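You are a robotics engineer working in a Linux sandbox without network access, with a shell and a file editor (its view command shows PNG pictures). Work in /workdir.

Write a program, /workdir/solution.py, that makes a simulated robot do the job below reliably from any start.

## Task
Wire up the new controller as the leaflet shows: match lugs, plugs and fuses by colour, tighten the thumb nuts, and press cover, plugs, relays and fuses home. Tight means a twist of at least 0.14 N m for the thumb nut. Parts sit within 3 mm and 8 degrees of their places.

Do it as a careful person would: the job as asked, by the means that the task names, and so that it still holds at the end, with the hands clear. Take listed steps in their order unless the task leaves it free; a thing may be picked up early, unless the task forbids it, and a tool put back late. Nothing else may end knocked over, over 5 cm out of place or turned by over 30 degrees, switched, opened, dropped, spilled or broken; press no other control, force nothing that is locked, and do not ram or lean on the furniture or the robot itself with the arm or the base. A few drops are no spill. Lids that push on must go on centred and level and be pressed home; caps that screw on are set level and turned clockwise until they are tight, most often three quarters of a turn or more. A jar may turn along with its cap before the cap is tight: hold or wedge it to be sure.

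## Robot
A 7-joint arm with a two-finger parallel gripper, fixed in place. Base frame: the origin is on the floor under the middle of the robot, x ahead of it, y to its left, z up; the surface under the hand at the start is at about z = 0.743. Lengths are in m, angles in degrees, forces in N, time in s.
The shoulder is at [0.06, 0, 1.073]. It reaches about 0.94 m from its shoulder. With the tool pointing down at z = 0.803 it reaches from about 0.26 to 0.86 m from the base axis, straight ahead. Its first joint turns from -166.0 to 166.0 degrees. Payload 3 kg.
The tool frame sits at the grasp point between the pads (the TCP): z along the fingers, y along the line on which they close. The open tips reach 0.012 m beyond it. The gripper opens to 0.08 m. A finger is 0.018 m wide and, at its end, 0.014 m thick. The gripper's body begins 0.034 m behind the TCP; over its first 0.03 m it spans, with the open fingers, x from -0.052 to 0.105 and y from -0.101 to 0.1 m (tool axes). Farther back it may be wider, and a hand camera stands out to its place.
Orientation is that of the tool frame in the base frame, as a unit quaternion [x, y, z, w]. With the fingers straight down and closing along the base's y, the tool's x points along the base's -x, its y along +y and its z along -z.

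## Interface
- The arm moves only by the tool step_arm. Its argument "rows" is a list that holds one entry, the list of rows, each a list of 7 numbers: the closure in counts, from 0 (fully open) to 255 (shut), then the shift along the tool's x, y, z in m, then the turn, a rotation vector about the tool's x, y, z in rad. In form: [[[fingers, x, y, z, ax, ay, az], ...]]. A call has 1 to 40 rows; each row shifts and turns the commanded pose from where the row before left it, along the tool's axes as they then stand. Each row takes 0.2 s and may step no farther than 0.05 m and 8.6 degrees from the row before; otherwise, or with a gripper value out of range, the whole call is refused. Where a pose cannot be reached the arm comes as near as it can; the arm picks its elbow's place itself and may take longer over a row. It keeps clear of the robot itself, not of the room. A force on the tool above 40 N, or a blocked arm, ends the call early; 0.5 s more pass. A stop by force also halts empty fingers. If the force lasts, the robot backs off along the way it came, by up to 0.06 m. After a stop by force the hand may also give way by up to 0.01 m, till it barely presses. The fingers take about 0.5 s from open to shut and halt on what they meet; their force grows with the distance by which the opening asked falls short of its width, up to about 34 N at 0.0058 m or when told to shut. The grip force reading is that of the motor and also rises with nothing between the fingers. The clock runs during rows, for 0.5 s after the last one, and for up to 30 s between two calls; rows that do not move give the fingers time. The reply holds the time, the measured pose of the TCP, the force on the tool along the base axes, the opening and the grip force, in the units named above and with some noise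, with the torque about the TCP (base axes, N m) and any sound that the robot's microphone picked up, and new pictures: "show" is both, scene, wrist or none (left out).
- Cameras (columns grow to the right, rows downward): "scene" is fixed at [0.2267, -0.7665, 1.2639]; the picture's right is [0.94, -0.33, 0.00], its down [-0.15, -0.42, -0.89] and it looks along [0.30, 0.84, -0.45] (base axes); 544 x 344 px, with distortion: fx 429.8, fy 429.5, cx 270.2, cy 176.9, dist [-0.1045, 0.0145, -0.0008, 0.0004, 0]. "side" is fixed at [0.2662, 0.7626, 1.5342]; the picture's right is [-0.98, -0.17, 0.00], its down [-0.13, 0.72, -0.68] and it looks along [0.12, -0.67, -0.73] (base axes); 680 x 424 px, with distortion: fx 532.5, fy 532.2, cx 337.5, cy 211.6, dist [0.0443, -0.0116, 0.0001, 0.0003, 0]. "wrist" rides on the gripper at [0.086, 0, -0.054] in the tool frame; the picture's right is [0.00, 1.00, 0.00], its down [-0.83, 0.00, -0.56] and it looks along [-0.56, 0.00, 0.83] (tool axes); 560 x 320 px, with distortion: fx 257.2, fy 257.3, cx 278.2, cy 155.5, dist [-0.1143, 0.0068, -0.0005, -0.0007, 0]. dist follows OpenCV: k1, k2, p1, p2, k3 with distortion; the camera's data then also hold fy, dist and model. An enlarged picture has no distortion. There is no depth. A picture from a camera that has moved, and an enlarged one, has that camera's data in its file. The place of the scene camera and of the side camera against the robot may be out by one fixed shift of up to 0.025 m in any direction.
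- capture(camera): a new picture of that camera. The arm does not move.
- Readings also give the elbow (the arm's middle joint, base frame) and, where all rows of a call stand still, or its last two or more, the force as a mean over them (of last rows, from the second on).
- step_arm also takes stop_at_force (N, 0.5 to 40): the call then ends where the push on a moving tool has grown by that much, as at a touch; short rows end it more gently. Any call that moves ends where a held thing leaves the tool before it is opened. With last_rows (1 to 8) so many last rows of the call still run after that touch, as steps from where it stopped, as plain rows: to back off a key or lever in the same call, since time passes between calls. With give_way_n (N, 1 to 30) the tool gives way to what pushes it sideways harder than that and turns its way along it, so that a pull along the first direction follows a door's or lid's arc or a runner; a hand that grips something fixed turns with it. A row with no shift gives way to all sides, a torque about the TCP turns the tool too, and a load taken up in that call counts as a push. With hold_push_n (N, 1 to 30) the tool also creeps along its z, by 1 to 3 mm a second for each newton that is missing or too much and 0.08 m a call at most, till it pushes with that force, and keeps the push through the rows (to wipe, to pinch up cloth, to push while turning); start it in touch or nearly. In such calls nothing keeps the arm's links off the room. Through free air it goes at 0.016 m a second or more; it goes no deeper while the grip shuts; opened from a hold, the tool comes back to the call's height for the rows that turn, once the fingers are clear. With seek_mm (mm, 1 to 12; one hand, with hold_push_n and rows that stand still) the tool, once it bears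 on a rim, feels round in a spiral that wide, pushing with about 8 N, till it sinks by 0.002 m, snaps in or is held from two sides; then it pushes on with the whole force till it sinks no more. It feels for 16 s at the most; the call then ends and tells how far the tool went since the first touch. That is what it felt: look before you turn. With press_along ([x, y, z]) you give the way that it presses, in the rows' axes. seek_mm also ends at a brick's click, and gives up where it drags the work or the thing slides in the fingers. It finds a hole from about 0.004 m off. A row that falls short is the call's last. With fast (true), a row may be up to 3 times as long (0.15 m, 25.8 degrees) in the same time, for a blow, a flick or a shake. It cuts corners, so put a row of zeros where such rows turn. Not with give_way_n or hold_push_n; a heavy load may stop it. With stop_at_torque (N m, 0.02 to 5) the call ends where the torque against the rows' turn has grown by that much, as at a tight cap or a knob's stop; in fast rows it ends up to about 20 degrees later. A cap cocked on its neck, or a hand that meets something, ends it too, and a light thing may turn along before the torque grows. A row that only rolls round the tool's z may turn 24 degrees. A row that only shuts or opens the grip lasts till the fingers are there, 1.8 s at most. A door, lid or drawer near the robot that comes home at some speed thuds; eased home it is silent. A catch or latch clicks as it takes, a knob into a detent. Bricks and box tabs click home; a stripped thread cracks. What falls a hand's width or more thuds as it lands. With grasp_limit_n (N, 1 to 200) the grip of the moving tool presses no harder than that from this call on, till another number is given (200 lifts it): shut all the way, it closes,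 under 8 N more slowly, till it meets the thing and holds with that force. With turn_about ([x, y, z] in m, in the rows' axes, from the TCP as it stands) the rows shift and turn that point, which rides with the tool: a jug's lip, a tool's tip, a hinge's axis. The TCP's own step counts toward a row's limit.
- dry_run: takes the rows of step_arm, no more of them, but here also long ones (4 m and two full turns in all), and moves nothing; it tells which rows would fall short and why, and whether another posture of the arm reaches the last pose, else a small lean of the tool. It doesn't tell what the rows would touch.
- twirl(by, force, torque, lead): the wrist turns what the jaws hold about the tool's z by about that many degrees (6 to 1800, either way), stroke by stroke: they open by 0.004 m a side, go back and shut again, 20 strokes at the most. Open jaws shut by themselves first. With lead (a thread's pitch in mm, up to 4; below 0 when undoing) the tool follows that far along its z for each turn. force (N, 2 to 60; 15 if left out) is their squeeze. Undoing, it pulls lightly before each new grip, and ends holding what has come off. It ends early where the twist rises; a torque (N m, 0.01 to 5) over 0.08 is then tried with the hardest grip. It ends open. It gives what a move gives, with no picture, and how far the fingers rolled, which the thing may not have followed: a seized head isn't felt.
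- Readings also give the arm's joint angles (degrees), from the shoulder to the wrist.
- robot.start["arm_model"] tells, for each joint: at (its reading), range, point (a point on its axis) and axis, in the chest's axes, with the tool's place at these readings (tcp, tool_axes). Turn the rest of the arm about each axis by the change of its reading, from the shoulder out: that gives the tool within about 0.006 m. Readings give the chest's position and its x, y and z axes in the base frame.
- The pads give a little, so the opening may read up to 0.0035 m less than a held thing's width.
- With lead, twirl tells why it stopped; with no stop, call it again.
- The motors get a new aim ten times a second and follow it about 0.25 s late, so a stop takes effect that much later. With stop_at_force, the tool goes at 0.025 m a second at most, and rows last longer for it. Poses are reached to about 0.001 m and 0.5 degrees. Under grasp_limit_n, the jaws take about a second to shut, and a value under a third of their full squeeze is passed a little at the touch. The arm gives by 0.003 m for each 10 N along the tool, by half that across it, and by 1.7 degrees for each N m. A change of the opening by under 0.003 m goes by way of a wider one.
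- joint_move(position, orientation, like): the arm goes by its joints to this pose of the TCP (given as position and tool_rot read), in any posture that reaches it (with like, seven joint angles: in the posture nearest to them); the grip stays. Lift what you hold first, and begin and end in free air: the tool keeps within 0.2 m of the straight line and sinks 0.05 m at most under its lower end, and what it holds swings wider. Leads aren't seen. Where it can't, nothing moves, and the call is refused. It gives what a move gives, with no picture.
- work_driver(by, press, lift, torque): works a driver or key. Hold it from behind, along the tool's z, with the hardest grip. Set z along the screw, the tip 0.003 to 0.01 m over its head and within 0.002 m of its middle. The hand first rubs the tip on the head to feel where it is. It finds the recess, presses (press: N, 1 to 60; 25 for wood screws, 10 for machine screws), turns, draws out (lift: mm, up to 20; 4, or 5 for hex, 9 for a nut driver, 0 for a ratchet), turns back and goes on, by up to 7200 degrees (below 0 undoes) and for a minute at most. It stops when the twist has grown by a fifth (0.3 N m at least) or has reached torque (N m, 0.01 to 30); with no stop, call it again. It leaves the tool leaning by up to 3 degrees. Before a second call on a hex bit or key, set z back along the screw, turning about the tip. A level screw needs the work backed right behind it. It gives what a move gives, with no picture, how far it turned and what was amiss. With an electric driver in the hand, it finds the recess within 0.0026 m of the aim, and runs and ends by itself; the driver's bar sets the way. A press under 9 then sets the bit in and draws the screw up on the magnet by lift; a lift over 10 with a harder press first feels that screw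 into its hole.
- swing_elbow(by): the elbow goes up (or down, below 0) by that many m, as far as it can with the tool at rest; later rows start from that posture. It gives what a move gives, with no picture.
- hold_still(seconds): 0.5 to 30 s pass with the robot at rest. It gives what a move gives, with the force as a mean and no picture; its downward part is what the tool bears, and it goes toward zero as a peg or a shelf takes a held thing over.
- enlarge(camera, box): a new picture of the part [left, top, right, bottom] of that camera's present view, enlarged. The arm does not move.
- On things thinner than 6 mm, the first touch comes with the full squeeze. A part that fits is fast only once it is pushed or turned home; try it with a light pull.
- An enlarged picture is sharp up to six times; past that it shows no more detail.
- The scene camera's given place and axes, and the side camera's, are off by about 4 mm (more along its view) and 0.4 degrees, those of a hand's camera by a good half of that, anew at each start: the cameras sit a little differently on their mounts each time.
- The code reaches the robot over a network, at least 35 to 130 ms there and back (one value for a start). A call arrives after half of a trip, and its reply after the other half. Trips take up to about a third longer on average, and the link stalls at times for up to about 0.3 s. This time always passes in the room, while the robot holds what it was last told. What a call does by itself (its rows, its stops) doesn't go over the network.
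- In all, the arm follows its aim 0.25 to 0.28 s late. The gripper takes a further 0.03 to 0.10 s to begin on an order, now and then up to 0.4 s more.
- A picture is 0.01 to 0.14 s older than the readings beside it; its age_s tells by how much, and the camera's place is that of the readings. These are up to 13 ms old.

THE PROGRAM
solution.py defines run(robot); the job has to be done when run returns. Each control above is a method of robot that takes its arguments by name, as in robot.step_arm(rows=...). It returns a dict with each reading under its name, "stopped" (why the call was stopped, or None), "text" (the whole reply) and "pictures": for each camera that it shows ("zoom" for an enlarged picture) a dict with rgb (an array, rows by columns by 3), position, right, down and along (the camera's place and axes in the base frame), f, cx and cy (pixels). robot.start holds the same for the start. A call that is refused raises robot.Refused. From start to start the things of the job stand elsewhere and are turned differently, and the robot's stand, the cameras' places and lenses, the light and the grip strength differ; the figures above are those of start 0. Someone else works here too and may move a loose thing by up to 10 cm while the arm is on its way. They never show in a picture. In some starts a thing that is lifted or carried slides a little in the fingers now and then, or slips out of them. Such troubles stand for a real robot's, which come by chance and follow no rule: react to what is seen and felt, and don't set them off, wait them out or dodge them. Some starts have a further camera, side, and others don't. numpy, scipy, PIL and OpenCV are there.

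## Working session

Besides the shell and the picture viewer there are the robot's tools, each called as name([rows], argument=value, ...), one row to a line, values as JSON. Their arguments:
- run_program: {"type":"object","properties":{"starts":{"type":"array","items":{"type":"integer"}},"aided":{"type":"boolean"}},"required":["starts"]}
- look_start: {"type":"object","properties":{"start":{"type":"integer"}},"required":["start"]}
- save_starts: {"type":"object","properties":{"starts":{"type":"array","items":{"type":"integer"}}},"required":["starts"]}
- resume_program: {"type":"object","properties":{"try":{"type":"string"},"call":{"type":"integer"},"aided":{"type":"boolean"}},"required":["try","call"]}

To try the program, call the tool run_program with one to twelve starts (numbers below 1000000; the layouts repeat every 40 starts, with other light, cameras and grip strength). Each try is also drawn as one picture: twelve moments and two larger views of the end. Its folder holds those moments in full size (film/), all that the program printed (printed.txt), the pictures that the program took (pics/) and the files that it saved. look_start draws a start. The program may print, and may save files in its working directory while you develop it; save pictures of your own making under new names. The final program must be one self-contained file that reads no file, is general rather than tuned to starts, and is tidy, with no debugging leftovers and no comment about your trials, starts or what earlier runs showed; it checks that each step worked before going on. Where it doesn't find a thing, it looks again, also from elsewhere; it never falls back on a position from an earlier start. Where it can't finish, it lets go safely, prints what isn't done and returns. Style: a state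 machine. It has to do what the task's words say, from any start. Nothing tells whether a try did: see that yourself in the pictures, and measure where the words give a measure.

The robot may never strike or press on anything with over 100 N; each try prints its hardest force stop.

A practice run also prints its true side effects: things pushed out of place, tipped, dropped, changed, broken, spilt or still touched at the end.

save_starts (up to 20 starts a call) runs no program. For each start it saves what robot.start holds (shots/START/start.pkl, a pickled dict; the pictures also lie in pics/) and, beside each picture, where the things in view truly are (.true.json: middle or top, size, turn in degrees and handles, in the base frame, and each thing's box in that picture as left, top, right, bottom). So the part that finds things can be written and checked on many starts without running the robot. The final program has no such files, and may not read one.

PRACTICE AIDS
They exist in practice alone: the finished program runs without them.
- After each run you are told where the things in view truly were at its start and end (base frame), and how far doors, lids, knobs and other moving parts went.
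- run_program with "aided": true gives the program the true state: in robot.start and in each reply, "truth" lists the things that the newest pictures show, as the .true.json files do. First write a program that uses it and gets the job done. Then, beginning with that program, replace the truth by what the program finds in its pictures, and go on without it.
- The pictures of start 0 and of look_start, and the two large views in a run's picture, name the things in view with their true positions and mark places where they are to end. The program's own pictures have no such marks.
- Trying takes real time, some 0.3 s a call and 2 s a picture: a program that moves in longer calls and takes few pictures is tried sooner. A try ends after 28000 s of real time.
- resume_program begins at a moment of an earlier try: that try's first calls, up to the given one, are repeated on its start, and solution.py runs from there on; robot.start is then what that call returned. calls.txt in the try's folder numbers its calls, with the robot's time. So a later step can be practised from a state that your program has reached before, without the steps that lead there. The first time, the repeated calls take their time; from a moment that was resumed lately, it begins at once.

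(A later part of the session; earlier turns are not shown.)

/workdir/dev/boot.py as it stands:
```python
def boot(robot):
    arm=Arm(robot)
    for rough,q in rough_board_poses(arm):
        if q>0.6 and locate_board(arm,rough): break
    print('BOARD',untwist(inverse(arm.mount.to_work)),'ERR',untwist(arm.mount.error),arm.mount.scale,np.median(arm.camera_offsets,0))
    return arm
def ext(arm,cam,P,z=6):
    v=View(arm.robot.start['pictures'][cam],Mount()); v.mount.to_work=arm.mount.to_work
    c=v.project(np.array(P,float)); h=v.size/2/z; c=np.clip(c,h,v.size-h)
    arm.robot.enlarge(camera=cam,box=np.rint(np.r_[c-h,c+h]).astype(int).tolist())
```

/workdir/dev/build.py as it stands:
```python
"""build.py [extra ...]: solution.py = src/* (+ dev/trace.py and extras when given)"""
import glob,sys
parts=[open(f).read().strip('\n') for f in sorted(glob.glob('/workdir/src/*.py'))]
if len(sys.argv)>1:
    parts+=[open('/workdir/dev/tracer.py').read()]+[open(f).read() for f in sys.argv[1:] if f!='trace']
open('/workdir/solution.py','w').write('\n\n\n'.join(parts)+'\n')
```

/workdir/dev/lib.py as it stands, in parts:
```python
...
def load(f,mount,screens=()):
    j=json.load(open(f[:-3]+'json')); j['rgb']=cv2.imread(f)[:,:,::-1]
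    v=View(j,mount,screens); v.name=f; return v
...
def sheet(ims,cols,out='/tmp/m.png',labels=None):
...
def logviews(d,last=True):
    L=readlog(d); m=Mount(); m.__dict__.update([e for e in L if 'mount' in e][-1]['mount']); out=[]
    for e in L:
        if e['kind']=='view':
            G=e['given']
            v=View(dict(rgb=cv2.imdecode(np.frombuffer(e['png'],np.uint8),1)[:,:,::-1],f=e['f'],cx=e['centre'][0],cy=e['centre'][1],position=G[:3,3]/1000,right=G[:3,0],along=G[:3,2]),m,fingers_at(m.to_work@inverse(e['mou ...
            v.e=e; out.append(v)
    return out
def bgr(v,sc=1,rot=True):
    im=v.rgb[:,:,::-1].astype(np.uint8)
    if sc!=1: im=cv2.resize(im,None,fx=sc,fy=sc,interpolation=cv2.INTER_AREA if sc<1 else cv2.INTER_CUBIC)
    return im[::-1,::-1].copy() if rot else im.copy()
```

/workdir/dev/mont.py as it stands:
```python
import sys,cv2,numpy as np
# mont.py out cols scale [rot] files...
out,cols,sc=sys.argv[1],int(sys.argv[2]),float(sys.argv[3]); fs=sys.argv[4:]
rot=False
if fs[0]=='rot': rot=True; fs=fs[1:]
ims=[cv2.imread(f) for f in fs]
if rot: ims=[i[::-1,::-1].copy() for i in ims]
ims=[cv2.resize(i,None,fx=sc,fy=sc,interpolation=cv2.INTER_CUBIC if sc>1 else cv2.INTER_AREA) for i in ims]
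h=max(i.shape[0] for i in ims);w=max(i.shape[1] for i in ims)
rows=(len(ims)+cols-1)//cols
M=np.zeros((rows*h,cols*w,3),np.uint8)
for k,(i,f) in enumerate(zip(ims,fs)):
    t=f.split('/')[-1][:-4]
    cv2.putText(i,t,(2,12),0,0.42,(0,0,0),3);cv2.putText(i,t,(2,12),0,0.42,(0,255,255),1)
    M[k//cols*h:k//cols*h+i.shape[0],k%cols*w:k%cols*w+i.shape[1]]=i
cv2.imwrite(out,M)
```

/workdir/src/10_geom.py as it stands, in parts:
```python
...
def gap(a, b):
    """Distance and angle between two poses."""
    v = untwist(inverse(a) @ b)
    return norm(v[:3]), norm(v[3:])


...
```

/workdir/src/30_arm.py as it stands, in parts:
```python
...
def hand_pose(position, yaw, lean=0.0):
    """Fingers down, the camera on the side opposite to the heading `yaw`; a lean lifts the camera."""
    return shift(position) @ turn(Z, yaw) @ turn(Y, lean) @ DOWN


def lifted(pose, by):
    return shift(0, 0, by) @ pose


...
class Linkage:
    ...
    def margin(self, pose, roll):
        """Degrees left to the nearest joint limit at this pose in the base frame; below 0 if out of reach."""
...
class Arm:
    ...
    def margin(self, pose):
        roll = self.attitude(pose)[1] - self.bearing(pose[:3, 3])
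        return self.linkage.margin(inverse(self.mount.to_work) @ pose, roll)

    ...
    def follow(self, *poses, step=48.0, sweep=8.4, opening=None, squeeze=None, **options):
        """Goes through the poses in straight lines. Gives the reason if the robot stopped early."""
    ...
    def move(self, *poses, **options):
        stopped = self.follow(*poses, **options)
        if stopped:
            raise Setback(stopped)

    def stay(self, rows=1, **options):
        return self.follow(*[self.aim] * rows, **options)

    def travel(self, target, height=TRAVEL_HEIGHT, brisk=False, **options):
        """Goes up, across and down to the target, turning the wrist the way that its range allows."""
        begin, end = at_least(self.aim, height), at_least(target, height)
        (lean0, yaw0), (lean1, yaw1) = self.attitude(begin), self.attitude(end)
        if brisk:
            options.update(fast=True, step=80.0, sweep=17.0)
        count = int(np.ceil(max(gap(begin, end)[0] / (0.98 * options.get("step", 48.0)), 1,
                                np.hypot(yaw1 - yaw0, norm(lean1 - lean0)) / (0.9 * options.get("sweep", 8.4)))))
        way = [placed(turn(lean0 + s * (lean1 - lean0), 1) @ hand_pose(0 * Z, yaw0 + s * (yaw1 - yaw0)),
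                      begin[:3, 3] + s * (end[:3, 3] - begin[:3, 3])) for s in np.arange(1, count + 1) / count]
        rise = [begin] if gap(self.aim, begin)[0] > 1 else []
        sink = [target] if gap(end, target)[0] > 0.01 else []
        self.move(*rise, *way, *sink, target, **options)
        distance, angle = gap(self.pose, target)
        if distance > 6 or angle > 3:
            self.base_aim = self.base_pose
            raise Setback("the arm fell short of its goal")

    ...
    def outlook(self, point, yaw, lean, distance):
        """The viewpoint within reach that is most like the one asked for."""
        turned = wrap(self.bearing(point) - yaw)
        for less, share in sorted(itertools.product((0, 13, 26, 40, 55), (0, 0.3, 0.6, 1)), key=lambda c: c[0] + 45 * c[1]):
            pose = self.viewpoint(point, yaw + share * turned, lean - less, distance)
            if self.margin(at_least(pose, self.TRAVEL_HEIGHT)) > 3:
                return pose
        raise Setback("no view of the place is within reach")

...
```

run_program(starts=[0,3,4,9,16,17,18,19,22,29,30,32])

```text
start 0: the program ran to its end; ended at 24 s after 28 calls; force stops 0; side effects: none; picture: runs/010_start0/film.png
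truly, at the start (base frame, m): red power lug middle [0.617, 0.283, 0.749], turned -115.0 degrees; yellow power lug middle [0.568, 0.274, 0.748], turned -90.0 degrees; green power lug middle [0.51, 0.258, 0.748], turned -90.0 degrees; blue power lug middle [0.471, 0.248, 0.748], turned -87.0 degrees; black power lug middle [0.441, 0.16, 0.748], turned -89.0 degrees; thumb nut middle [0.281, 0.379, 0.75], turned -93.0 degrees; thumb nut middle [0.308, 0.342, 0.75], turned -90.0 degrees; thumb nut middle [0.285, 0.272, 0.75], turned -87.0 degrees; thumb nut middle [0.29, 0.229, 0.75], turned -19.0 degrees; thumb nut middle [0.282, 0.092, 0.75], turned 156.0 degrees; terminal cover middle [0.577, 0.38, 0.752], turned -1.0 degrees; white throttle plug middle [0.485, -0.187, 0.749], turned -2.0 degrees; orange hall plug middle [0.55, -0.175, 0.749], turned 5.0 degrees; purple brake plug middle [0.606, -0.206, 0.749], turned 0.0 degrees; power relay middle [0.37, 0.37, 0.765], turned -90.0 degrees; power relay middle [0.373, 0.305, 0.765], turned 178.0 degrees
truly, at the end (base frame, m): red power lug middle [0.617, 0.283, 0.749], turned -115.0 degrees; yellow power lug middle [0.568, 0.274, 0.748], turned -90.0 degrees; green power lug middle [0.51, 0.258, 0.748], turned -90.0 degrees; blue power lug middle [0.471, 0.248, 0.748], turned -87.0 degrees; black power lug middle [0.441, 0.16, 0.748], turned -89.0 degrees; thumb nut middle [0.281, 0.379, 0.75], turned -93.0 degrees; thumb nut middle [0.308, 0.342, 0.75], turned -90.0 degrees; thumb nut middle [0.285, 0.272, 0.75], turned -87.0 degrees; thumb nut middle [0.29, 0.229, 0.75], turned -19.0 degrees; thumb nut middle [0.282, 0.092, 0.75], turned 156.0 degrees; terminal cover middle [0.577, 0.38, 0.752], turned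 -1.0 degrees; white throttle plug middle [0.485, -0.187, 0.749], turned -2.0 degrees; orange hall plug middle [0.55, -0.175, 0.749], turned 5.0 degrees; purple brake plug middle [0.606, -0.206, 0.749], turned 0.0 degrees; power relay middle [0.37, 0.37, 0.765], turned -90.0 degrees; power relay middle [0.373, 0.305, 0.765], turned 178.0 degrees

start 3: the program ran to its end; ended at 26 s after 26 calls; force stops 0; side effects: none; picture: runs/010_start3/film.png
truly, at the start (base frame, m): red power lug middle [0.435, 0.539, 0.75], turned -113.0 degrees; yellow power lug middle [0.409, 0.661, 0.748], turned -60.0 degrees; green power lug middle [0.372, 0.559, 0.748], turned -45.0 degrees; blue power lug middle [0.363, 0.518, 0.748], turned -51.0 degrees; black power lug middle [0.353, 0.479, 0.748], turned -45.0 degrees; thumb nut middle [0.127, 0.526, 0.75], turned -60.0 degrees; thumb nut middle [0.153, 0.495, 0.75], turned -45.0 degrees; thumb nut middle [0.223, 0.381, 0.75], turned -43.0 degrees; thumb nut middle [0.177, 0.436, 0.75], turned -54.0 degrees; thumb nut middle [0.259, 0.358, 0.75], turned 170.0 degrees; terminal cover middle [0.3, 0.691, 0.752], turned 47.0 degrees; white throttle plug middle [0.643, 0.242, 0.749], turned 41.0 degrees; orange hall plug middle [0.704, 0.263, 0.749], turned 51.0 degrees; purple brake plug middle [0.764, 0.324, 0.749], turned 43.0 degrees; power relay middle [0.177, 0.559, 0.765], turned -45.0 degrees; power relay middle [0.273, 0.567, 0.757], turned -45.0 degrees
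truly, at the end (base frame, m): red power lug middle [0.435, 0.539, 0.75], turned -113.0 degrees; yellow power lug middle [0.409, 0.661, 0.748], turned -60.0 degrees; green power lug middle [0.372, 0.559, 0.748], turned -45.0 degrees; blue power lug middle [0.363, 0.518, 0.748], turned -51.0 degrees; black power lug middle [0.353, 0.479, 0.748], turned -45.0 degrees; thumb nut middle [0.127, 0.526, 0.75], turned -60.0 degrees; thumb nut middle [0.153, 0.495, 0.75], turned -45.0 degrees; thumb nut middle [0.223, 0.381, 0.75], turned -43.0 degrees; thumb nut middle [0.177, 0.436, 0.75], turned -54.0 degrees; thumb nut middle [0.259, 0.358, 0.75], turned 170.0 degrees; terminal cover middle [0.3, 0.691, 0.752], turned 47.0 degrees; white throttle plug middle [0.643, 0.242, 0.749], turned 41.0 degrees; orange hall plug middle [0.704, 0.263, 0.749], turned 51.0 degrees; purple brake plug middle [0.764, 0.324, 0.749], turned 43.0 degrees; power relay middle [0.177, 0.559, 0.765], turned -45.0 degrees; power relay middle [0.273, 0.567, 0.757], turned -45.0 degrees

start 4: the program ran to its end; ended at 24 s after 28 calls; force stops 0; side effects: none; picture: runs/010_start4/film.png
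truly, at the start (base frame, m): red power lug middle [0.432, 0.715, 0.748], turned -66.0 degrees; yellow power lug middle [0.379, 0.678, 0.748], turned -44.0 degrees; green power lug middle [0.359, 0.642, 0.748], turned -49.0 degrees; blue power lug middle [0.357, 0.593, 0.748], turned -45.0 degrees; black power lug middle [0.353, 0.549, 0.748], turned -45.0 degrees; thumb nut middle [0.118, 0.6, 0.75], turned -43.0 degrees; thumb nut middle [0.151, 0.562, 0.75], turned 50.0 degrees; thumb nut middle [0.189, 0.541, 0.75], turned -42.0 degrees; thumb nut middle [0.227, 0.48, 0.75], turned -37.0 degrees; thumb nut middle [0.239, 0.437, 0.75], turned 36.0 degrees; terminal cover middle [0.266, 0.792, 0.752], turned 68.0 degrees; white throttle plug middle [0.643, 0.336, 0.749], turned 42.0 degrees; orange hall plug middle [0.711, 0.355, 0.749], turned 44.0 degrees; purple brake plug middle [0.767, 0.4, 0.749], turned 52.0 degrees; power relay middle [0.107, 0.659, 0.754], turned 3.0 degrees; power relay middle [0.217, 0.589, 0.765], turned -45.0 degrees
truly, at the end (base frame, m): red power lug middle [0.432, 0.715, 0.748], turned -66.0 degrees; yellow power lug middle [0.379, 0.678, 0.748], turned -44.0 degrees; green power lug middle [0.359, 0.642, 0.748], turned -49.0 degrees; blue power lug middle [0.357, 0.593, 0.748], turned -45.0 degrees; black power lug middle [0.353, 0.549, 0.748], turned -45.0 degrees; thumb nut middle [0.118, 0.6, 0.75], turned -43.0 degrees; thumb nut middle [0.151, 0.562, 0.75], turned 50.0 degrees; thumb nut middle [0.189, 0.541, 0.75], turned -42.0 degrees; thumb nut middle [0.227, 0.48, 0.75], turned -37.0 degrees; thumb nut middle [0.239, 0.437, 0.75], turned 36.0 degrees; terminal cover middle [0.266, 0.792, 0.752], turned 68.0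 degrees; white throttle plug middle [0.643, 0.336, 0.749], turned 42.0 degrees; orange hall plug middle [0.711, 0.355, 0.749], turned 44.0 degrees; purple brake plug middle [0.767, 0.4, 0.749], turned 52.0 degrees; power relay middle [0.107, 0.659, 0.754], turned 3.0 degrees; power relay middle [0.217, 0.589, 0.765], turned -45.0 degrees

start 9: the program ran to its end; ended at 29 s after 34 calls; force stops 0; side effects: none; picture: runs/010_start9/film.png
truly, at the start (base frame, m): red power lug middle [0.432, 0.503, 0.749], turned 121.0 degrees; yellow power lug middle [0.398, 0.524, 0.748], turned -49.0 degrees; green power lug middle [0.373, 0.487, 0.748], turned -45.0 degrees; blue power lug middle [0.348, 0.465, 0.748], turned -47.0 degrees; black power lug middle [0.384, 0.397, 0.748], turned -39.0 degrees; thumb nut middle [0.091, 0.449, 0.75], turned -121.0 degrees; thumb nut middle [0.128, 0.411, 0.75], turned -45.0 degrees; thumb nut middle [0.182, 0.398, 0.75], turned -41.0 degrees; thumb nut middle [0.202, 0.309, 0.75], turned -60.0 degrees; thumb nut middle [0.244, 0.333, 0.75], turned -45.0 degrees; terminal cover middle [0.344, 0.64, 0.752], turned 51.0 degrees; white throttle plug middle [0.651, 0.165, 0.749], turned 46.0 degrees; orange hall plug middle [0.677, 0.236, 0.749], turned 43.0 degrees; purple brake plug middle [0.75, 0.282, 0.749], turned 46.0 degrees; power relay middle [0.094, 0.483, 0.754], turned 5.0 degrees; power relay middle [0.217, 0.448, 0.765], turned -45.0 degrees
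truly, at the end (base frame, m): red power lug middle [0.432, 0.503, 0.749], turned 121.0 degrees; yellow power lug middle [0.398, 0.524, 0.748], turned -49.0 degrees; green power lug middle [0.373, 0.487, 0.748], turned -45.0 degrees; blue power lug middle [0.348, 0.465, 0.748], turned -47.0 degrees; black power lug middle [0.384, 0.397, 0.748], turned -39.0 degrees; thumb nut middle [0.091, 0.449, 0.75], turned -121.0 degrees; thumb nut middle [0.128, 0.411, 0.75], turned -45.0 degrees; thumb nut middle [0.182, 0.398, 0.75], turned -41.0 degrees; thumb nut middle [0.202, 0.309, 0.75], turned -60.0 degrees; thumb nut middle [0.244, 0.333, 0.75], turned -45.0 degrees; terminal cover middle [0.344, 0.64, 0.752], turned 51.0 degrees; white throttle plug middle [0.651, 0.165, 0.749], turned 46.0 degrees; orange hall plug middle [0.677, 0.236, 0.749], turned 43.0 degrees; purple brake plug middle [0.75, 0.282, 0.749], turned 46.0 degrees; power relay middle [0.094, 0.483, 0.754], turned 5.0 degrees; power relay middle [0.217, 0.448, 0.765], turned -45.0 degrees

start 16: the program ran to its end; ended at 25 s after 28 calls; force stops 0; side effects: none; picture: runs/010_start16/film.png
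truly, at the start (base frame, m): red power lug middle [0.472, 0.47, 0.748], turned 104.0 degrees; yellow power lug middle [0.437, 0.51, 0.748], turned -51.0 degrees; green power lug middle [0.404, 0.489, 0.748], turned -47.0 degrees; blue power lug middle [0.42, 0.415, 0.748], turned -46.0 degrees; black power lug middle [0.402, 0.37, 0.748], turned -42.0 degrees; thumb nut middle [0.142, 0.388, 0.75], turned -148.0 degrees; thumb nut middle [0.172, 0.431, 0.75], turned 74.0 degrees; thumb nut middle [0.207, 0.343, 0.75], turned -37.0 degrees; thumb nut middle [0.254, 0.323, 0.75], turned -18.0 degrees; thumb nut middle [0.313, 0.233, 0.75], turned -60.0 degrees; terminal cover middle [0.378, 0.666, 0.752], turned 70.0 degrees; white throttle plug middle [0.691, 0.185, 0.749], turned 43.0 degrees; orange hall plug middle [0.756, 0.172, 0.749], turned 44.0 degrees; purple brake plug middle [0.796, 0.226, 0.749], turned 48.0 degrees; power relay middle [0.224, 0.533, 0.754], turned -126.0 degrees; power relay middle [0.252, 0.412, 0.765], turned -45.0 degrees
truly, at the end (base frame, m): red power lug middle [0.472, 0.47, 0.748], turned 104.0 degrees; yellow power lug middle [0.437, 0.51, 0.748], turned -51.0 degrees; green power lug middle [0.404, 0.489, 0.748], turned -47.0 degrees; blue power lug middle [0.42, 0.415, 0.748], turned -46.0 degrees; black power lug middle [0.402, 0.37, 0.748], turned -42.0 degrees; thumb nut middle [0.142, 0.388, 0.75], turned -148.0 degrees; thumb nut middle [0.172, 0.431, 0.75], turned 74.0 degrees; thumb nut middle [0.207, 0.343, 0.75], turned -37.0 degrees; thumb nut middle [0.254, 0.323, 0.75], turned -18.0 degrees; thumb nut middle [0.313, 0.233, 0.75], turned -60.0 degrees; terminal cover middle [0.378, 0.666, 0.752], turned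 70.0 degrees; white throttle plug middle [0.691, 0.185, 0.749], turned 43.0 degrees; orange hall plug middle [0.756, 0.172, 0.749], turned 44.0 degrees; purple brake plug middle [0.796, 0.226, 0.749], turned 48.0 degrees; power relay middle [0.224, 0.533, 0.754], turned -126.0 degrees; power relay middle [0.252, 0.412, 0.765], turned -45.0 degrees

start 17: the program crashed; ended at 18 s after 17 calls; force stops 0; side effects: none; picture: runs/010_start17/film.png
truly, at the start (base frame, m): red power lug middle [0.459, 0.633, 0.748], turned 44.0 degrees; yellow power lug middle [0.371, 0.618, 0.748], turned -39.0 degrees; green power lug middle [0.367, 0.568, 0.748], turned -39.0 degrees; blue power lug middle [0.341, 0.536, 0.748], turned -44.0 degrees; black power lug middle [0.377, 0.469, 0.748], turned -50.0 degrees; thumb nut middle [0.155, 0.505, 0.75], turned -46.0 degrees; thumb nut middle [0.107, 0.488, 0.75], turned 22.0 degrees; thumb nut middle [0.184, 0.469, 0.75], turned 12.0 degrees; thumb nut middle [0.197, 0.419, 0.75], turned -58.0 degrees; thumb nut middle [0.247, 0.363, 0.75], turned -11.0 degrees; terminal cover middle [0.339, 0.754, 0.752], turned 31.0 degrees; white throttle plug middle [0.662, 0.28, 0.749], turned 39.0 degrees; orange hall plug middle [0.72, 0.282, 0.749], turned 47.0 degrees; purple brake plug middle [0.752, 0.309, 0.749], turned 41.0 degrees; power relay middle [0.234, 0.626, 0.76], turned -21.0 degrees; power relay middle [0.223, 0.589, 0.755], turned 152.0 degrees
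truly, at the end (base frame, m): red power lug middle [0.459, 0.633, 0.748], turned 44.0 degrees; yellow power lug middle [0.371, 0.618, 0.748], turned -39.0 degrees; green power lug middle [0.367, 0.568, 0.748], turned -39.0 degrees; blue power lug middle [0.341, 0.536, 0.748], turned -44.0 degrees; black power lug middle [0.377, 0.469, 0.748], turned -50.0 degrees; thumb nut middle [0.155, 0.505, 0.75], turned -46.0 degrees; thumb nut middle [0.107, 0.488, 0.75], turned 22.0 degrees; thumb nut middle [0.184, 0.469, 0.75], turned 12.0 degrees; thumb nut middle [0.197, 0.419, 0.75], turned -58.0 degrees; thumb nut middle [0.247, 0.363, 0.75], turned -11.0 degrees; terminal cover middle [0.339, 0.754, 0.752], turned 31.0 degrees; white throttle plug middle [0.662, 0.28, 0.749], turned 39.0 degrees; orange hall plug middle [0.72, 0.282, 0.749], turned 47.0 degrees; purple brake plug middle [0.752, 0.309, 0.749], turned 41.0 degrees; power relay middle [0.234, 0.626, 0.76], turned -21.0 degrees; power relay middle [0.223, 0.589, 0.755], turned 152.0 degrees
Traceback (most recent call last):
  File "solution.py", line 889, in run
    arm.travel(arm.outlook(p,0,26,300),brisk=True)
    ~~~~~~~~~~^^^^^^^^^^^^^^^^^^^^^^^^^^^^^^^^^^^^
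  File "solution.py", line 698, in travel
    raise Setback("the arm fell short of its goal")
<run_path>.Setback: the arm fell short of its goal

start 18: the program crashed; ended at 40 s after 34 calls; force stops 0; side effects: none; picture: runs/010_start18/film.png
truly, at the start (base frame, m): red power lug middle [0.584, -0.402, 0.748], turned -160.0 degrees; yellow power lug middle [0.554, -0.292, 0.749], turned -158.0 degrees; green power lug middle [0.474, -0.285, 0.748], turned -137.0 degrees; blue power lug middle [0.432, -0.259, 0.748], turned -131.0 degrees; black power lug middle [0.401, -0.237, 0.748], turned -137.0 degrees; thumb nut middle [0.422, -0.014, 0.75], turned -163.0 degrees; thumb nut middle [0.381, -0.035, 0.75], turned -172.0 degrees; thumb nut middle [0.352, -0.074, 0.75], turned -135.0 degrees; thumb nut middle [0.337, -0.114, 0.75], turned -135.0 degrees; thumb nut middle [0.3, -0.086, 0.75], turned 124.0 degrees; terminal cover middle [0.632, -0.187, 0.752], turned -67.0 degrees; white throttle plug middle [0.161, -0.565, 0.749], turned -49.0 degrees; orange hall plug middle [0.188, -0.594, 0.749], turned -47.0 degrees; purple brake plug middle [0.205, -0.63, 0.749], turned -40.0 degrees; power relay middle [0.453, -0.071, 0.765], turned -135.0 degrees; power relay middle [0.412, -0.111, 0.765], turned -135.0 degrees
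truly, at the end (base frame, m): red power lug middle [0.584, -0.402, 0.748], turned -160.0 degrees; yellow power lug middle [0.554, -0.292, 0.749], turned -158.0 degrees; green power lug middle [0.474, -0.285, 0.748], turned -137.0 degrees; blue power lug middle [0.432, -0.259, 0.748], turned -131.0 degrees; black power lug middle [0.401, -0.237, 0.748], turned -137.0 degrees; thumb nut middle [0.422, -0.014, 0.75], turned -163.0 degrees; thumb nut middle [0.381, -0.035, 0.75], turned -172.0 degrees; thumb nut middle [0.352, -0.074, 0.75], turned -135.0 degrees; thumb nut middle [0.337, -0.114, 0.75], turned -135.0 degrees; thumb nut middle [0.3, -0.086, 0.75], turned 124.0 degrees; terminal cover middle [0.632, -0.187, 0.752], turned -67.0 degrees; white throttle plug middle [0.161, -0.565, 0.749], turned -49.0 degrees; orange hall plug middle [0.188, -0.594, 0.749], turned -47.0 degrees; purple brake plug middle [0.205, -0.63, 0.749], turned -40.0 degrees; power relay middle [0.453, -0.071, 0.765], turned -135.0 degrees; power relay middle [0.412, -0.111, 0.765], turned -135.0 degrees
Traceback (most recent call last):
  File "solution.py", line 893, in run
    p=np.array((0,q,15.));arm.travel(arm.outlook(p,0,-8,230),brisk=True); arm.look(p,220)
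                                     ~~~~~~~~~~~^^^^^^^^^^^^
  File "solution.py", line 725, in outlook
    raise Setback("no view of the place is within reach")
<run_path>.Setback: no view of the place is within reach

start 19: the program ran to its end; ended at 26 s after 28 calls; force stops 0; side effects: none; picture: runs/010_start19/film.png
truly, at the start (base frame, m): red power lug middle [0.297, 0.518, 0.75], turned -37.0 degrees; yellow power lug middle [0.26, 0.564, 0.749], turned -50.0 degrees; green power lug middle [0.32, 0.472, 0.748], turned -139.0 degrees; blue power lug middle [0.293, 0.421, 0.75], turned 47.0 degrees; black power lug middle [0.26, 0.44, 0.748], turned -42.0 degrees; thumb nut middle [0.002, 0.47, 0.75], turned -30.0 degrees; thumb nut middle [0.04, 0.448, 0.75], turned -46.0 degrees; thumb nut middle [0.081, 0.43, 0.75], turned -56.0 degrees; thumb nut middle [0.113, 0.405, 0.75], turned -45.0 degrees; thumb nut middle [0.125, 0.357, 0.75], turned -34.0 degrees; terminal cover middle [0.182, 0.702, 0.752], turned 44.0 degrees; white throttle plug middle [0.559, 0.241, 0.749], turned 37.0 degrees; orange hall plug middle [0.606, 0.249, 0.749], turned 46.0 degrees; purple brake plug middle [0.659, 0.288, 0.749], turned 47.0 degrees; power relay middle [0.092, 0.587, 0.755], turned -29.0 degrees; power relay middle [0.111, 0.483, 0.765], turned -45.0 degrees
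truly, at the end (base frame, m): red power lug middle [0.297, 0.518, 0.75], turned -37.0 degrees; yellow power lug middle [0.26, 0.564, 0.749], turned -50.0 degrees; green power lug middle [0.32, 0.472, 0.748], turned -139.0 degrees; blue power lug middle [0.293, 0.421, 0.75], turned 47.0 degrees; black power lug middle [0.26, 0.44, 0.748], turned -42.0 degrees; thumb nut middle [0.002, 0.47, 0.75], turned -30.0 degrees; thumb nut middle [0.04, 0.448, 0.75], turned -46.0 degrees; thumb nut middle [0.081, 0.43, 0.75], turned -56.0 degrees; thumb nut middle [0.113, 0.405, 0.75], turned -45.0 degrees; thumb nut middle [0.125, 0.357, 0.75], turned -34.0 degrees; terminal cover middle [0.182, 0.702, 0.752], turned 44.0 degrees; white throttle plug middle [0.559, 0.241, 0.749], turned 37.0 degrees; orange hall plug middle [0.606, 0.249, 0.749], turned 46.0 degrees; purple brake plug middle [0.659, 0.288, 0.749], turned 47.0 degrees; power relay middle [0.092, 0.587, 0.755], turned -29.0 degrees; power relay middle [0.111, 0.483, 0.765], turned -45.0 degrees

start 22: the program crashed; ended at 16 s after 17 calls; force stops 0; side effects: none; picture: runs/010_start22/film.png
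truly, at the start (base frame, m): red power lug middle [0.402, 0.541, 0.748], turned 102.0 degrees; yellow power lug middle [0.452, 0.578, 0.749], turned 8.0 degrees; green power lug middle [0.358, 0.537, 0.748], turned -39.0 degrees; blue power lug middle [0.352, 0.478, 0.748], turned -51.0 degrees; black power lug middle [0.314, 0.453, 0.748], turned -52.0 degrees; thumb nut middle [0.069, 0.473, 0.75], turned 165.0 degrees; thumb nut middle [0.099, 0.436, 0.75], turned -51.0 degrees; thumb nut middle [0.131, 0.411, 0.75], turned -39.0 degrees; thumb nut middle [0.175, 0.392, 0.75], turned -52.0 degrees; thumb nut middle [0.194, 0.357, 0.75], turned -41.0 degrees; terminal cover middle [0.28, 0.664, 0.752], turned 44.0 degrees; white throttle plug middle [0.61, 0.226, 0.749], turned 43.0 degrees; orange hall plug middle [0.655, 0.246, 0.749], turned 48.0 degrees; purple brake plug middle [0.672, 0.286, 0.749], turned 49.0 degrees; power relay middle [0.146, 0.605, 0.754], turned 87.0 degrees; power relay middle [0.182, 0.483, 0.765], turned -45.0 degrees
truly, at the end (base frame, m): red power lug middle [0.402, 0.541, 0.748], turned 102.0 degrees; yellow power lug middle [0.452, 0.578, 0.749], turned 8.0 degrees; green power lug middle [0.358, 0.537, 0.748], turned -39.0 degrees; blue power lug middle [0.352, 0.478, 0.748], turned -51.0 degrees; black power lug middle [0.314, 0.453, 0.748], turned -52.0 degrees; thumb nut middle [0.069, 0.473, 0.75], turned 165.0 degrees; thumb nut middle [0.099, 0.436, 0.75], turned -51.0 degrees; thumb nut middle [0.131, 0.411, 0.75], turned -39.0 degrees; thumb nut middle [0.175, 0.392, 0.75], turned -52.0 degrees; thumb nut middle [0.194, 0.357, 0.75], turned -41.0 degrees; terminal cover middle [0.28, 0.664, 0.752], turned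 44.0 degrees; white throttle plug middle [0.61, 0.226, 0.749], turned 43.0 degrees; orange hall plug middle [0.655, 0.246, 0.749], turned 48.0 degrees; purple brake plug middle [0.672, 0.286, 0.749], turned 49.0 degrees; power relay middle [0.146, 0.605, 0.754], turned 87.0 degrees; power relay middle [0.182, 0.483, 0.765], turned -45.0 degrees
Traceback (most recent call last):
  File "solution.py", line 886, in run
    arm=boot(robot)
  File "solution.py", line 875, in boot
    if q>0.6 and locate_board(arm,rough): break
                 ~~~~~~~~~~~~^^^^^^^^^^^
  File "solution.py", line 823, in locate_board
    arm.travel(pose, height=80, brisk=True)
    ~~~~~~~~~~^^^^^^^^^^^^^^^^^^^^^^^^^^^^^
  File "solution.py", line 698, in travel
    raise Setback("the arm fell short of its goal")
<run_path>.Setback: the arm fell short of its goal

start 29: the program crashed; ended at 10 s after 9 calls; force stops 0; side effects: none; picture: runs/010_start29/film.png
truly, at the start (base frame, m): red power lug middle [0.375, 0.587, 0.749], turned 5.0 degrees; yellow power lug middle [0.336, 0.538, 0.748], turned -38.0 degrees; green power lug middle [0.299, 0.494, 0.748], turned -43.0 degrees; blue power lug middle [0.269, 0.468, 0.748], turned -43.0 degrees; black power lug middle [0.355, 0.369, 0.749], turned 113.0 degrees; thumb nut middle [0.054, 0.398, 0.75], turned 33.0 degrees; thumb nut middle [0.052, 0.457, 0.75], turned -55.0 degrees; thumb nut middle [0.167, 0.333, 0.75], turned -33.0 degrees; thumb nut middle [0.126, 0.356, 0.75], turned -50.0 degrees; thumb nut middle [0.184, 0.274, 0.75], turned 66.0 degrees; terminal cover middle [0.211, 0.658, 0.752], turned -6.0 degrees; white throttle plug middle [0.573, 0.195, 0.749], turned 40.0 degrees; orange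 hall plug middle [0.615, 0.243, 0.749], turned 41.0 degrees; purple brake plug middle [0.688, 0.259, 0.749], turned 43.0 degrees; power relay middle [0.074, 0.551, 0.754], turned 128.0 degrees; power relay middle [0.16, 0.542, 0.76], turned -106.0 degrees
truly, at the end (base frame, m): red power lug middle [0.375, 0.587, 0.749], turned 5.0 degrees; yellow power lug middle [0.336, 0.538, 0.748], turned -38.0 degrees; green power lug middle [0.299, 0.494, 0.748], turned -43.0 degrees; blue power lug middle [0.269, 0.468, 0.748], turned -43.0 degrees; black power lug middle [0.355, 0.369, 0.749], turned 113.0 degrees; thumb nut middle [0.054, 0.398, 0.75], turned 33.0 degrees; thumb nut middle [0.052, 0.457, 0.75], turned -55.0 degrees; thumb nut middle [0.167, 0.333, 0.75], turned -33.0 degrees; thumb nut middle [0.126, 0.356, 0.75], turned -50.0 degrees; thumb nut middle [0.184, 0.274, 0.75], turned 66.0 degrees; terminal cover middle [0.211, 0.658, 0.752], turned -6.0 degrees; white throttle plug middle [0.573, 0.195, 0.749], turned 40.0 degrees; orange hall plug middle [0.615, 0.243, 0.749], turned 41.0 degrees; purple brake plug middle [0.688, 0.259, 0.749], turned 43.0 degrees; power relay middle [0.074, 0.551, 0.754], turned 128.0 degrees; power relay middle [0.16, 0.542, 0.76], turned -106.0 degrees
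Traceback (most recent call last):
  File "solution.py", line 886, in run
    arm=boot(robot)
  File "solution.py", line 875, in boot
    if q>0.6 and locate_board(arm,rough): break
                 ~~~~~~~~~~~~^^^^^^^^^^^
  File "solution.py", line 823, in locate_board
    arm.travel(pose, height=80, brisk=True)
    ~~~~~~~~~~^^^^^^^^^^^^^^^^^^^^^^^^^^^^^
  File "solution.py", line 698, in travel
    raise Setback("the arm fell short of its goal")
<run_path>.Setback: the arm fell short of its goal

start 30: the program ran to its end; ended at 24 s after 28 calls; force stops 0; side effects: none; picture: runs/010_start30/film.png
truly, at the start (base frame, m): red power lug middle [0.521, 0.528, 0.748], turned 53.0 degrees; yellow power lug middle [0.41, 0.513, 0.748], turned -37.0 degrees; green power lug middle [0.413, 0.448, 0.748], turned -46.0 degrees; blue power lug middle [0.394, 0.398, 0.748], turned -45.0 degrees; black power lug middle [0.448, 0.322, 0.748], turned 160.0 degrees; thumb nut middle [0.171, 0.411, 0.75], turned 47.0 degrees; thumb nut middle [0.137, 0.392, 0.75], turned 40.0 degrees; thumb nut middle [0.192, 0.348, 0.75], turned -60.0 degrees; thumb nut middle [0.25, 0.32, 0.75], turned -55.0 degrees; thumb nut middle [0.319, 0.193, 0.75], turned -110.0 degrees; terminal cover middle [0.348, 0.593, 0.752], turned 46.0 degrees; white throttle plug middle [0.688, 0.171, 0.749], turned 45.0 degrees; orange hall plug middle [0.724, 0.185, 0.749], turned 45.0 degrees; purple brake plug middle [0.777, 0.248, 0.749], turned 48.0 degrees; power relay middle [0.235, 0.494, 0.754], turned -115.0 degrees; power relay middle [0.252, 0.412, 0.765], turned -45.0 degrees
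truly, at the end (base frame, m): red power lug middle [0.521, 0.528, 0.748], turned 53.0 degrees; yellow power lug middle [0.41, 0.513, 0.748], turned -37.0 degrees; green power lug middle [0.413, 0.448, 0.748], turned -46.0 degrees; blue power lug middle [0.394, 0.398, 0.748], turned -45.0 degrees; black power lug middle [0.448, 0.322, 0.748], turned 160.0 degrees; thumb nut middle [0.171, 0.411, 0.75], turned 47.0 degrees; thumb nut middle [0.137, 0.392, 0.75], turned 40.0 degrees; thumb nut middle [0.192, 0.348, 0.75], turned -60.0 degrees; thumb nut middle [0.25, 0.32, 0.75], turned -55.0 degrees; thumb nut middle [0.319, 0.193, 0.75], turned -110.0 degrees; terminal cover middle [0.348, 0.593, 0.752], turned 46.0 degrees; white throttle plug middle [0.688, 0.171, 0.749], turned 45.0 degrees; orange hall plug middle [0.724, 0.185, 0.749], turned 45.0 degrees; purple brake plug middle [0.777, 0.248, 0.749], turned 48.0 degrees; power relay middle [0.235, 0.494, 0.754], turned -115.0 degrees; power relay middle [0.252, 0.412, 0.765], turned -45.0 degrees

start 32: the program crashed; ended at 14 s after 13 calls; force stops 0; side effects: none; picture: runs/010_start32/film.png
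truly, at the start (base frame, m): red power lug middle [0.702, 0.101, 0.748], turned -86.0 degrees; yellow power lug middle [0.657, 0.114, 0.748], turned -91.0 degrees; green power lug middle [0.622, 0.079, 0.748], turned -92.0 degrees; blue power lug middle [0.581, 0.074, 0.748], turned -93.0 degrees; black power lug middle [0.542, 0.028, 0.748], turned -88.0 degrees; thumb nut middle [0.405, 0.206, 0.75], turned -89.0 degrees; thumb nut middle [0.367, 0.209, 0.75], turned 173.0 degrees; thumb nut middle [0.363, 0.163, 0.75], turned -80.0 degrees; thumb nut middle [0.388, 0.063, 0.75], turned 177.0 degrees; thumb nut middle [0.377, -0.037, 0.75], turned 51.0 degrees; terminal cover middle [0.662, 0.218, 0.752], turned 4.0 degrees; white throttle plug middle [0.614, -0.315, 0.749], turned -4.0 degrees; orange hall plug middle [0.657, -0.32, 0.749], turned -6.0 degrees; purple brake plug middle [0.732, -0.351, 0.749], turned -1.0 degrees; power relay middle [0.486, 0.29, 0.754], turned 39.0 degrees; power relay middle [0.47, 0.163, 0.765], turned -90.0 degrees
truly, at the end (base frame, m): red power lug middle [0.702, 0.101, 0.748], turned -86.0 degrees; yellow power lug middle [0.657, 0.114, 0.748], turned -91.0 degrees; green power lug middle [0.622, 0.079, 0.748], turned -92.0 degrees; blue power lug middle [0.581, 0.074, 0.748], turned -93.0 degrees; black power lug middle [0.542, 0.028, 0.748], turned -88.0 degrees; thumb nut middle [0.405, 0.206, 0.75], turned -89.0 degrees; thumb nut middle [0.367, 0.209, 0.75], turned 173.0 degrees; thumb nut middle [0.363, 0.163, 0.75], turned -80.0 degrees; thumb nut middle [0.388, 0.063, 0.75], turned 177.0 degrees; thumb nut middle [0.377, -0.037, 0.75], turned 51.0 degrees; terminal cover middle [0.662, 0.218, 0.752],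 turned 4.0 degrees; white throttle plug middle [0.614, -0.315, 0.749], turned -4.0 degrees; orange hall plug middle [0.657, -0.32, 0.749], turned -6.0 degrees; purple brake plug middle [0.732, -0.351, 0.749], turned -1.0 degrees; power relay middle [0.486, 0.29, 0.754], turned 39.0 degrees; power relay middle [0.47, 0.163, 0.765], turned -90.0 degrees
Traceback (most recent call last):
  File "solution.py", line 886, in run
    arm=boot(robot)
  File "solution.py", line 875, in boot
    if q>0.6 and locate_board(arm,rough): break
                 ~~~~~~~~~~~~^^^^^^^^^^^
  File "solution.py", line 823, in locate_board
    arm.travel(pose, height=80, brisk=True)
    ~~~~~~~~~~^^^^^^^^^^^^^^^^^^^^^^^^^^^^^
  File "solution.py", line 698, in travel
    raise Setback("the arm fell short of its goal")
<run_path>.Setback: the arm fell short of its goal
```

```bash
cd /workdir; for s in 17 22 29 32; do tail -n1 runs/010_start$s/trace.txt | cut -c1-400; done; grep -v view runs/010_start18/trace.txt | grep -v look | cut -c1-230; cd dev; python3 - <<'E'
from lib import *
ims=[];lab=[]
for s in (0,3,4,9,16,19,30):
    V=logviews(f'/workdir/runs/010_start{s}')
    if s in (0,19): ims+=[bgr(V[-8],.9),bgr(V[-7],.9)]; lab+=[s,s]
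    ims+=[bgr(V[-5],.9)];lab+=[s]
ims+=[bgr(V[-6],.9)];lab+=[s]
sheet(ims,3,labels=lab)
E
```

```text
  #17 t18 travel p[159.3 154.7 227.9] y-0 l13 d[4.  4.7 2.2] F[ 0.7  0.7 -0.1] w79.9/0 
  #17 t16 travel<locate_board<boot p[ -9.2 151.9 104. ] y105 l30 d[-5.7 -0.8  4.1] F[-0.8  0.  -0.5] w79.8/0 
  #9 t10 travel<locate_board<boot p[  -1.7 -193.4  122.2] y0 l8 d[ 1.  -3.4 -5.8] F[ 0.4  0.2 -0.6] w79.6/0 
  #13 t14 travel<locate_board<boot p[ -1.2 156.5 104.1] y105 l30 d[2.2 3.7 4.2] F[-0.7 -0.8 -0.4] w80.2/0 
  #1 t2 travel<locate_board<boot p[ 75.3 -80.4 262.3] y0 l30 d[ 2.8 -0.4 -2.1] F[-0.1 -0.8 -0.5] w80.0/0 
  #3 t4 travel<locate_board<boot p[103.   -1.8 121.1] y-0 l45 d[-1.9 -1.8 -2.8] F[0.4 0.6 0.2] w80.0/0 
  #5 t6 travel<locate_board<boot p[ 15.8  79.3 109.3] y-75 l0 d[-0.3 -0.  -0.8] F[-0.6 -1.5 -0.1] w80.0/0 
  #7 t9 travel<locate_board<boot p[  -0.1 -188.8  129.5] y-0 l8 d[2.6 1.2 1.4] F[0.4 0.5 0. ] w80.0/0 
  #9 t12 travel<locate_board<boot p[   5.9 -183.5  110.7] y90 l0 d[0.9 0.3 0.6] F[ 0.3 -0.7 -0.2] w80.0/0 
  #11 t15 travel<locate_board<boot p[ -4.8 153.6  98.6] y105 l30 d[-1.3  0.9 -1.3] F[-0.4 -0.1  0.1] w80.0/0 
  #13 t20 travel<locate_board<boot p[ 73.2 -78.3 264.6] y0 l30 d[0.6 1.7 0.2] F[-0.4  0.2 -0.1] w80.0/0 
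  #15 t22 travel<locate_board<boot p[107.6   0.7 125.4] y0 l45 d[2.6 0.7 1.5] F[-0.1 -0.2 -0.6] w80.0/0 
  #17 t24 travel<locate_board<boot p[ 17.5  78.1 111.2] y-75 l0 d[ 1.3 -1.3  1.1] F[-0.  -0.6 -0.8] w80.0/0 
  #19 t26 travel<locate_board<boot p[  -3.  -190.3  128.3] y0 l8 d[-0.4 -0.3  0.2] F[0.4 0.1 0.1] w80.0/0 
  #21 t28 travel<locate_board<boot p[   5.1 -184.   110.1] y90 l0 d[ 0.1 -0.2 -0. ] F[ 0.5 -0.4 -0.3] w80.0/0 
  #23 t31 travel<locate_board<boot p[ -4.  156.3 101.3] y105 l30 d[-0.5  3.6  1.4] F[ 0.4 -0.6  0.2] w80.0/0 
BOARD [ 229.73 -300.38  742.78    0.      0.    -45.02] ERR [ 2.14  0.93 -1.94 -0.13  0.08  0.17] 1.0005394685917843 [ 0.64 -0.    0.06]
  #25 t35 travel p[ 214.5 -198.6  218.8] y-0 l26 d[-0.2  1.4 -0. ] F[-0.3 -0.7 -0.2] w80.0/0 
  #27 t37 travel p[203.7 151.3 216.7] y-0 l26 d[-1.1  1.3 -2.1] F[-0.5  0.2 -0.2] w80.0/0 
  #29 t38 travel p[276.1 369.  221.9] y-0 l26 d[ 1.3 -1.  -1.9] F[-0.4 -1.1 -0.2] w80.0/0 
  #31 t40 travel p[ 36.3 213.  224.9] y-0 l26 d[1.6 3.  1.1] F[-0.7  0.6 -0.1] w80.0/0 
```

View /tmp/m.png

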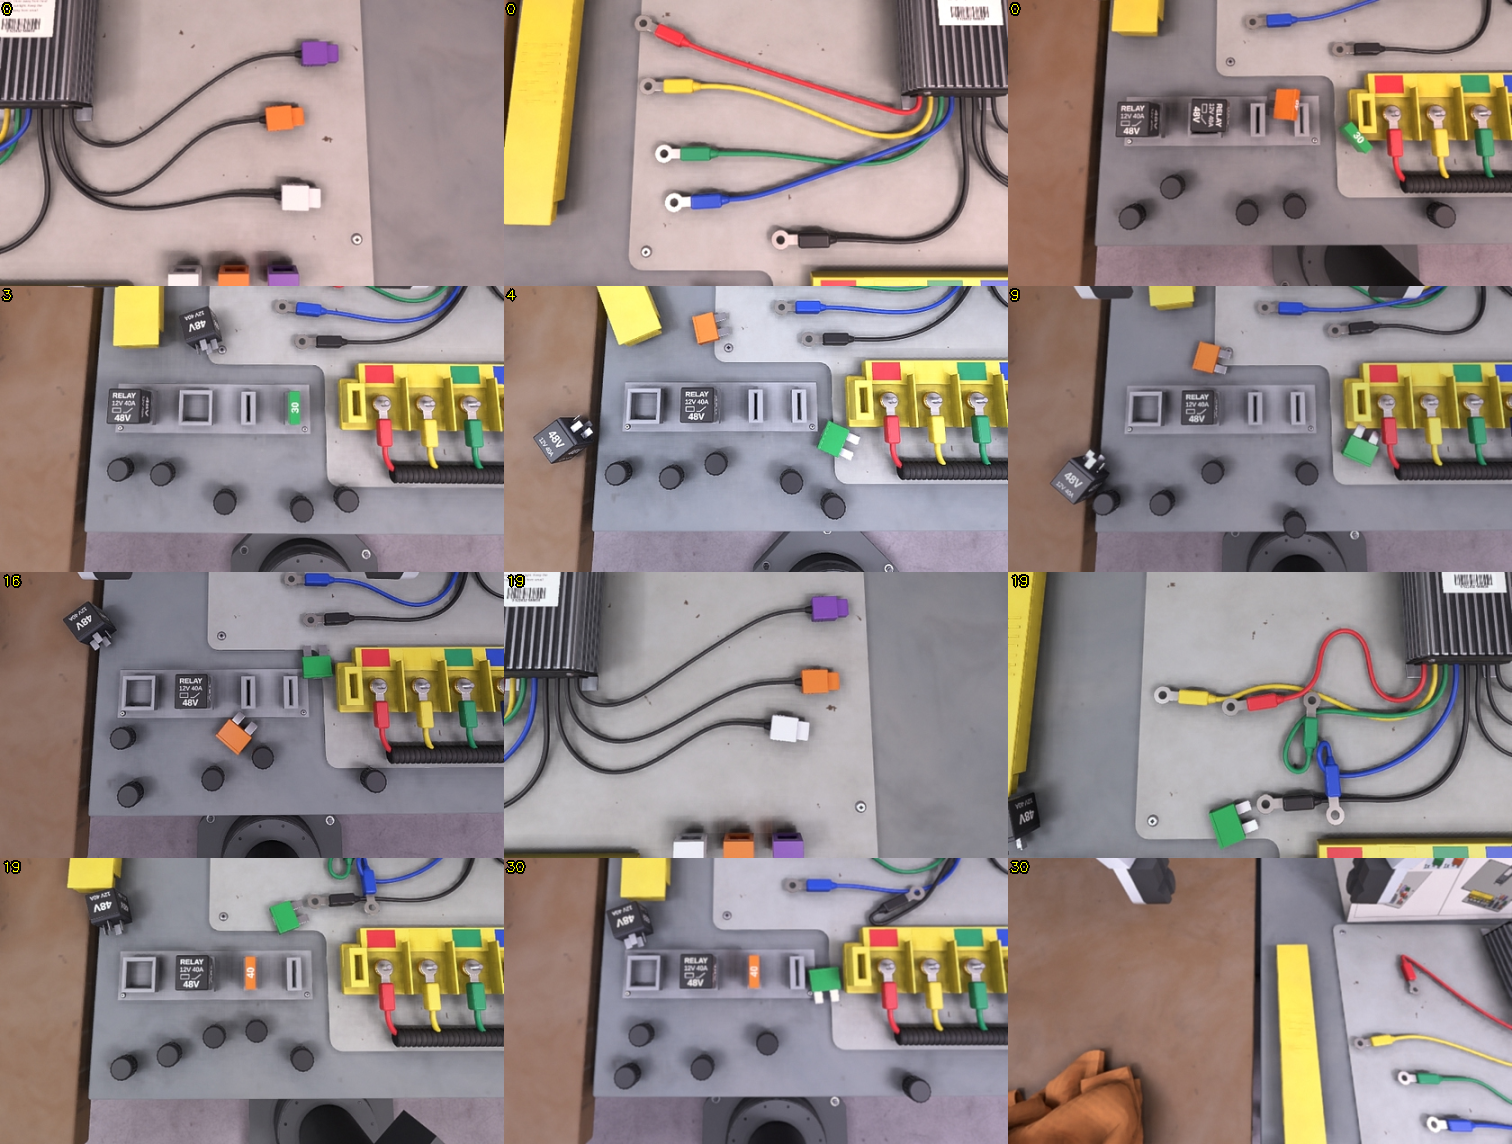

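```bash
cd /workdir && python3 - <<'E'
s=open('src/30_arm.py').read()
s=s.replace('''        self.move(*rise, *way, *sink, target, **options)
        distance''','''        self.move(*rise, *way, *sink, *[target] * (3 if brisk else 1), **options)
        if gap(self.pose, target)[0] > 3:
            self.stay(2)
        distance''')
s=s.replace("itertools.product((0, 13, 26, 40, 55), (0, 0.3, 0.6, 1)), key=lambda c: c[0] + 45 * c[1]):","itertools.product((0, 13, 26, 40, 55, -15, -30), (0, 0.3, 0.6, 1)),\n                                  key=lambda change: abs(change[0]) + 45 * change[1]):")
open('src/30_arm.py','w').write(s)
E
cat > ex/lean.py <<'E'
def run(robot):
    arm=boot(robot)
    print(arm.linkage.limits)
    for yaw,lean,z0 in ((0,0,20),(0,-15,22),(0,-25,25),(0,-35,42),(0,-50,70),(180,30,22),(180,45,22),(180,55,32),(180,65,42),(180,75,52)):
        P=hand_pose((260,450,z0),yaw,lean)
        print('TEST',yaw,lean,arm.margin(P))
        arm.travel(P,opening=30,height=90)
        arm.follow(lifted(P,-45),stop_at_force=2.5,step=2)
        if lean in (-35,65,0):
            for c in robot.start['pictures']:
                if c!='wrist': ext(arm,c,(220,450,40),4)
        arm.move(lifted(P,30))
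E
python3 dev/build.py dev/boot.py ex/lean.py; python3 -c "
import pickle
print(pickle.load(open('shots/32/start.pkl','rb'))['pictures'].keys())"
```

```text
dict_keys(['scene', 'wrist', 'side'])
```

run_program(starts=[32])

```text
start 32: the program crashed; ended at 8 s after 5 calls; force stops 0; side effects: none; picture: runs/011_start32/film.png
truly, at the start (base frame, m): red power lug middle [0.702, 0.101, 0.748], turned -86.0 degrees; yellow power lug middle [0.657, 0.114, 0.748], turned -91.0 degrees; green power lug middle [0.622, 0.079, 0.748], turned -92.0 degrees; blue power lug middle [0.581, 0.074, 0.748], turned -93.0 degrees; black power lug middle [0.542, 0.028, 0.748], turned -88.0 degrees; thumb nut middle [0.405, 0.206, 0.75], turned -89.0 degrees; thumb nut middle [0.367, 0.209, 0.75], turned 173.0 degrees; thumb nut middle [0.363, 0.163, 0.75], turned -80.0 degrees; thumb nut middle [0.388, 0.063, 0.75], turned 177.0 degrees; thumb nut middle [0.377, -0.037, 0.75], turned 51.0 degrees; terminal cover middle [0.662, 0.218, 0.752], turned 4.0 degrees; white throttle plug middle [0.614, -0.315, 0.749], turned -4.0 degrees; orange hall plug middle [0.657, -0.32, 0.749], turned -6.0 degrees; purple brake plug middle [0.732, -0.351, 0.749], turned -1.0 degrees; power relay middle [0.486, 0.29, 0.754], turned 39.0 degrees; power relay middle [0.47, 0.163, 0.765], turned -90.0 degrees
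truly, at the end (base frame, m): red power lug middle [0.702, 0.101, 0.748], turned -86.0 degrees; yellow power lug middle [0.657, 0.114, 0.748], turned -91.0 degrees; green power lug middle [0.622, 0.079, 0.748], turned -92.0 degrees; blue power lug middle [0.581, 0.074, 0.748], turned -93.0 degrees; black power lug middle [0.542, 0.028, 0.748], turned -88.0 degrees; thumb nut middle [0.405, 0.206, 0.75], turned -89.0 degrees; thumb nut middle [0.367, 0.209, 0.75], turned 173.0 degrees; thumb nut middle [0.363, 0.163, 0.75], turned -80.0 degrees; thumb nut middle [0.388, 0.063, 0.75], turned 177.0 degrees; thumb nut middle [0.377, -0.037, 0.75], turned 51.0 degrees; terminal cover middle [0.662, 0.218, 0.752], turned 4.0 degrees; white throttle plug middle [0.614, -0.315, 0.749], turned -4.0 degrees; orange hall plug middle [0.657, -0.32, 0.749], turned -6.0 degrees; purple brake plug middle [0.732, -0.351, 0.749], turned -1.0 degrees; power relay middle [0.486, 0.29, 0.754], turned 39.0 degrees; power relay middle [0.47, 0.163, 0.765], turned -90.0 degrees
Traceback (most recent call last):
  File "solution.py", line 889, in run
    arm=boot(robot)
  File "solution.py", line 878, in boot
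    if q>0.6 and locate_board(arm,rough): break
                 ~~~~~~~~~~~~^^^^^^^^^^^
  File "solution.py", line 826, in locate_board
    arm.travel(pose, height=80, brisk=True)
    ~~~~~~~~~~^^^^^^^^^^^^^^^^^^^^^^^^^^^^^
  File "solution.py", line 700, in travel
    raise Setback("the arm fell short of its goal")
<run_path>.Setback: the arm fell short of its goal
```

```bash
cd /workdir && sed -n '/BOARD/,$p' runs/011_start32/trace.txt | grep -E 'TEST|stopped|^ ?\[|BOARD' | cut -c1-120; python3 dev/mont.py /tmp/m.png 3 0.9 $(ls runs/011_start32/pics/*zoom.png | tail -n 6)
```

```text
(no output)
```

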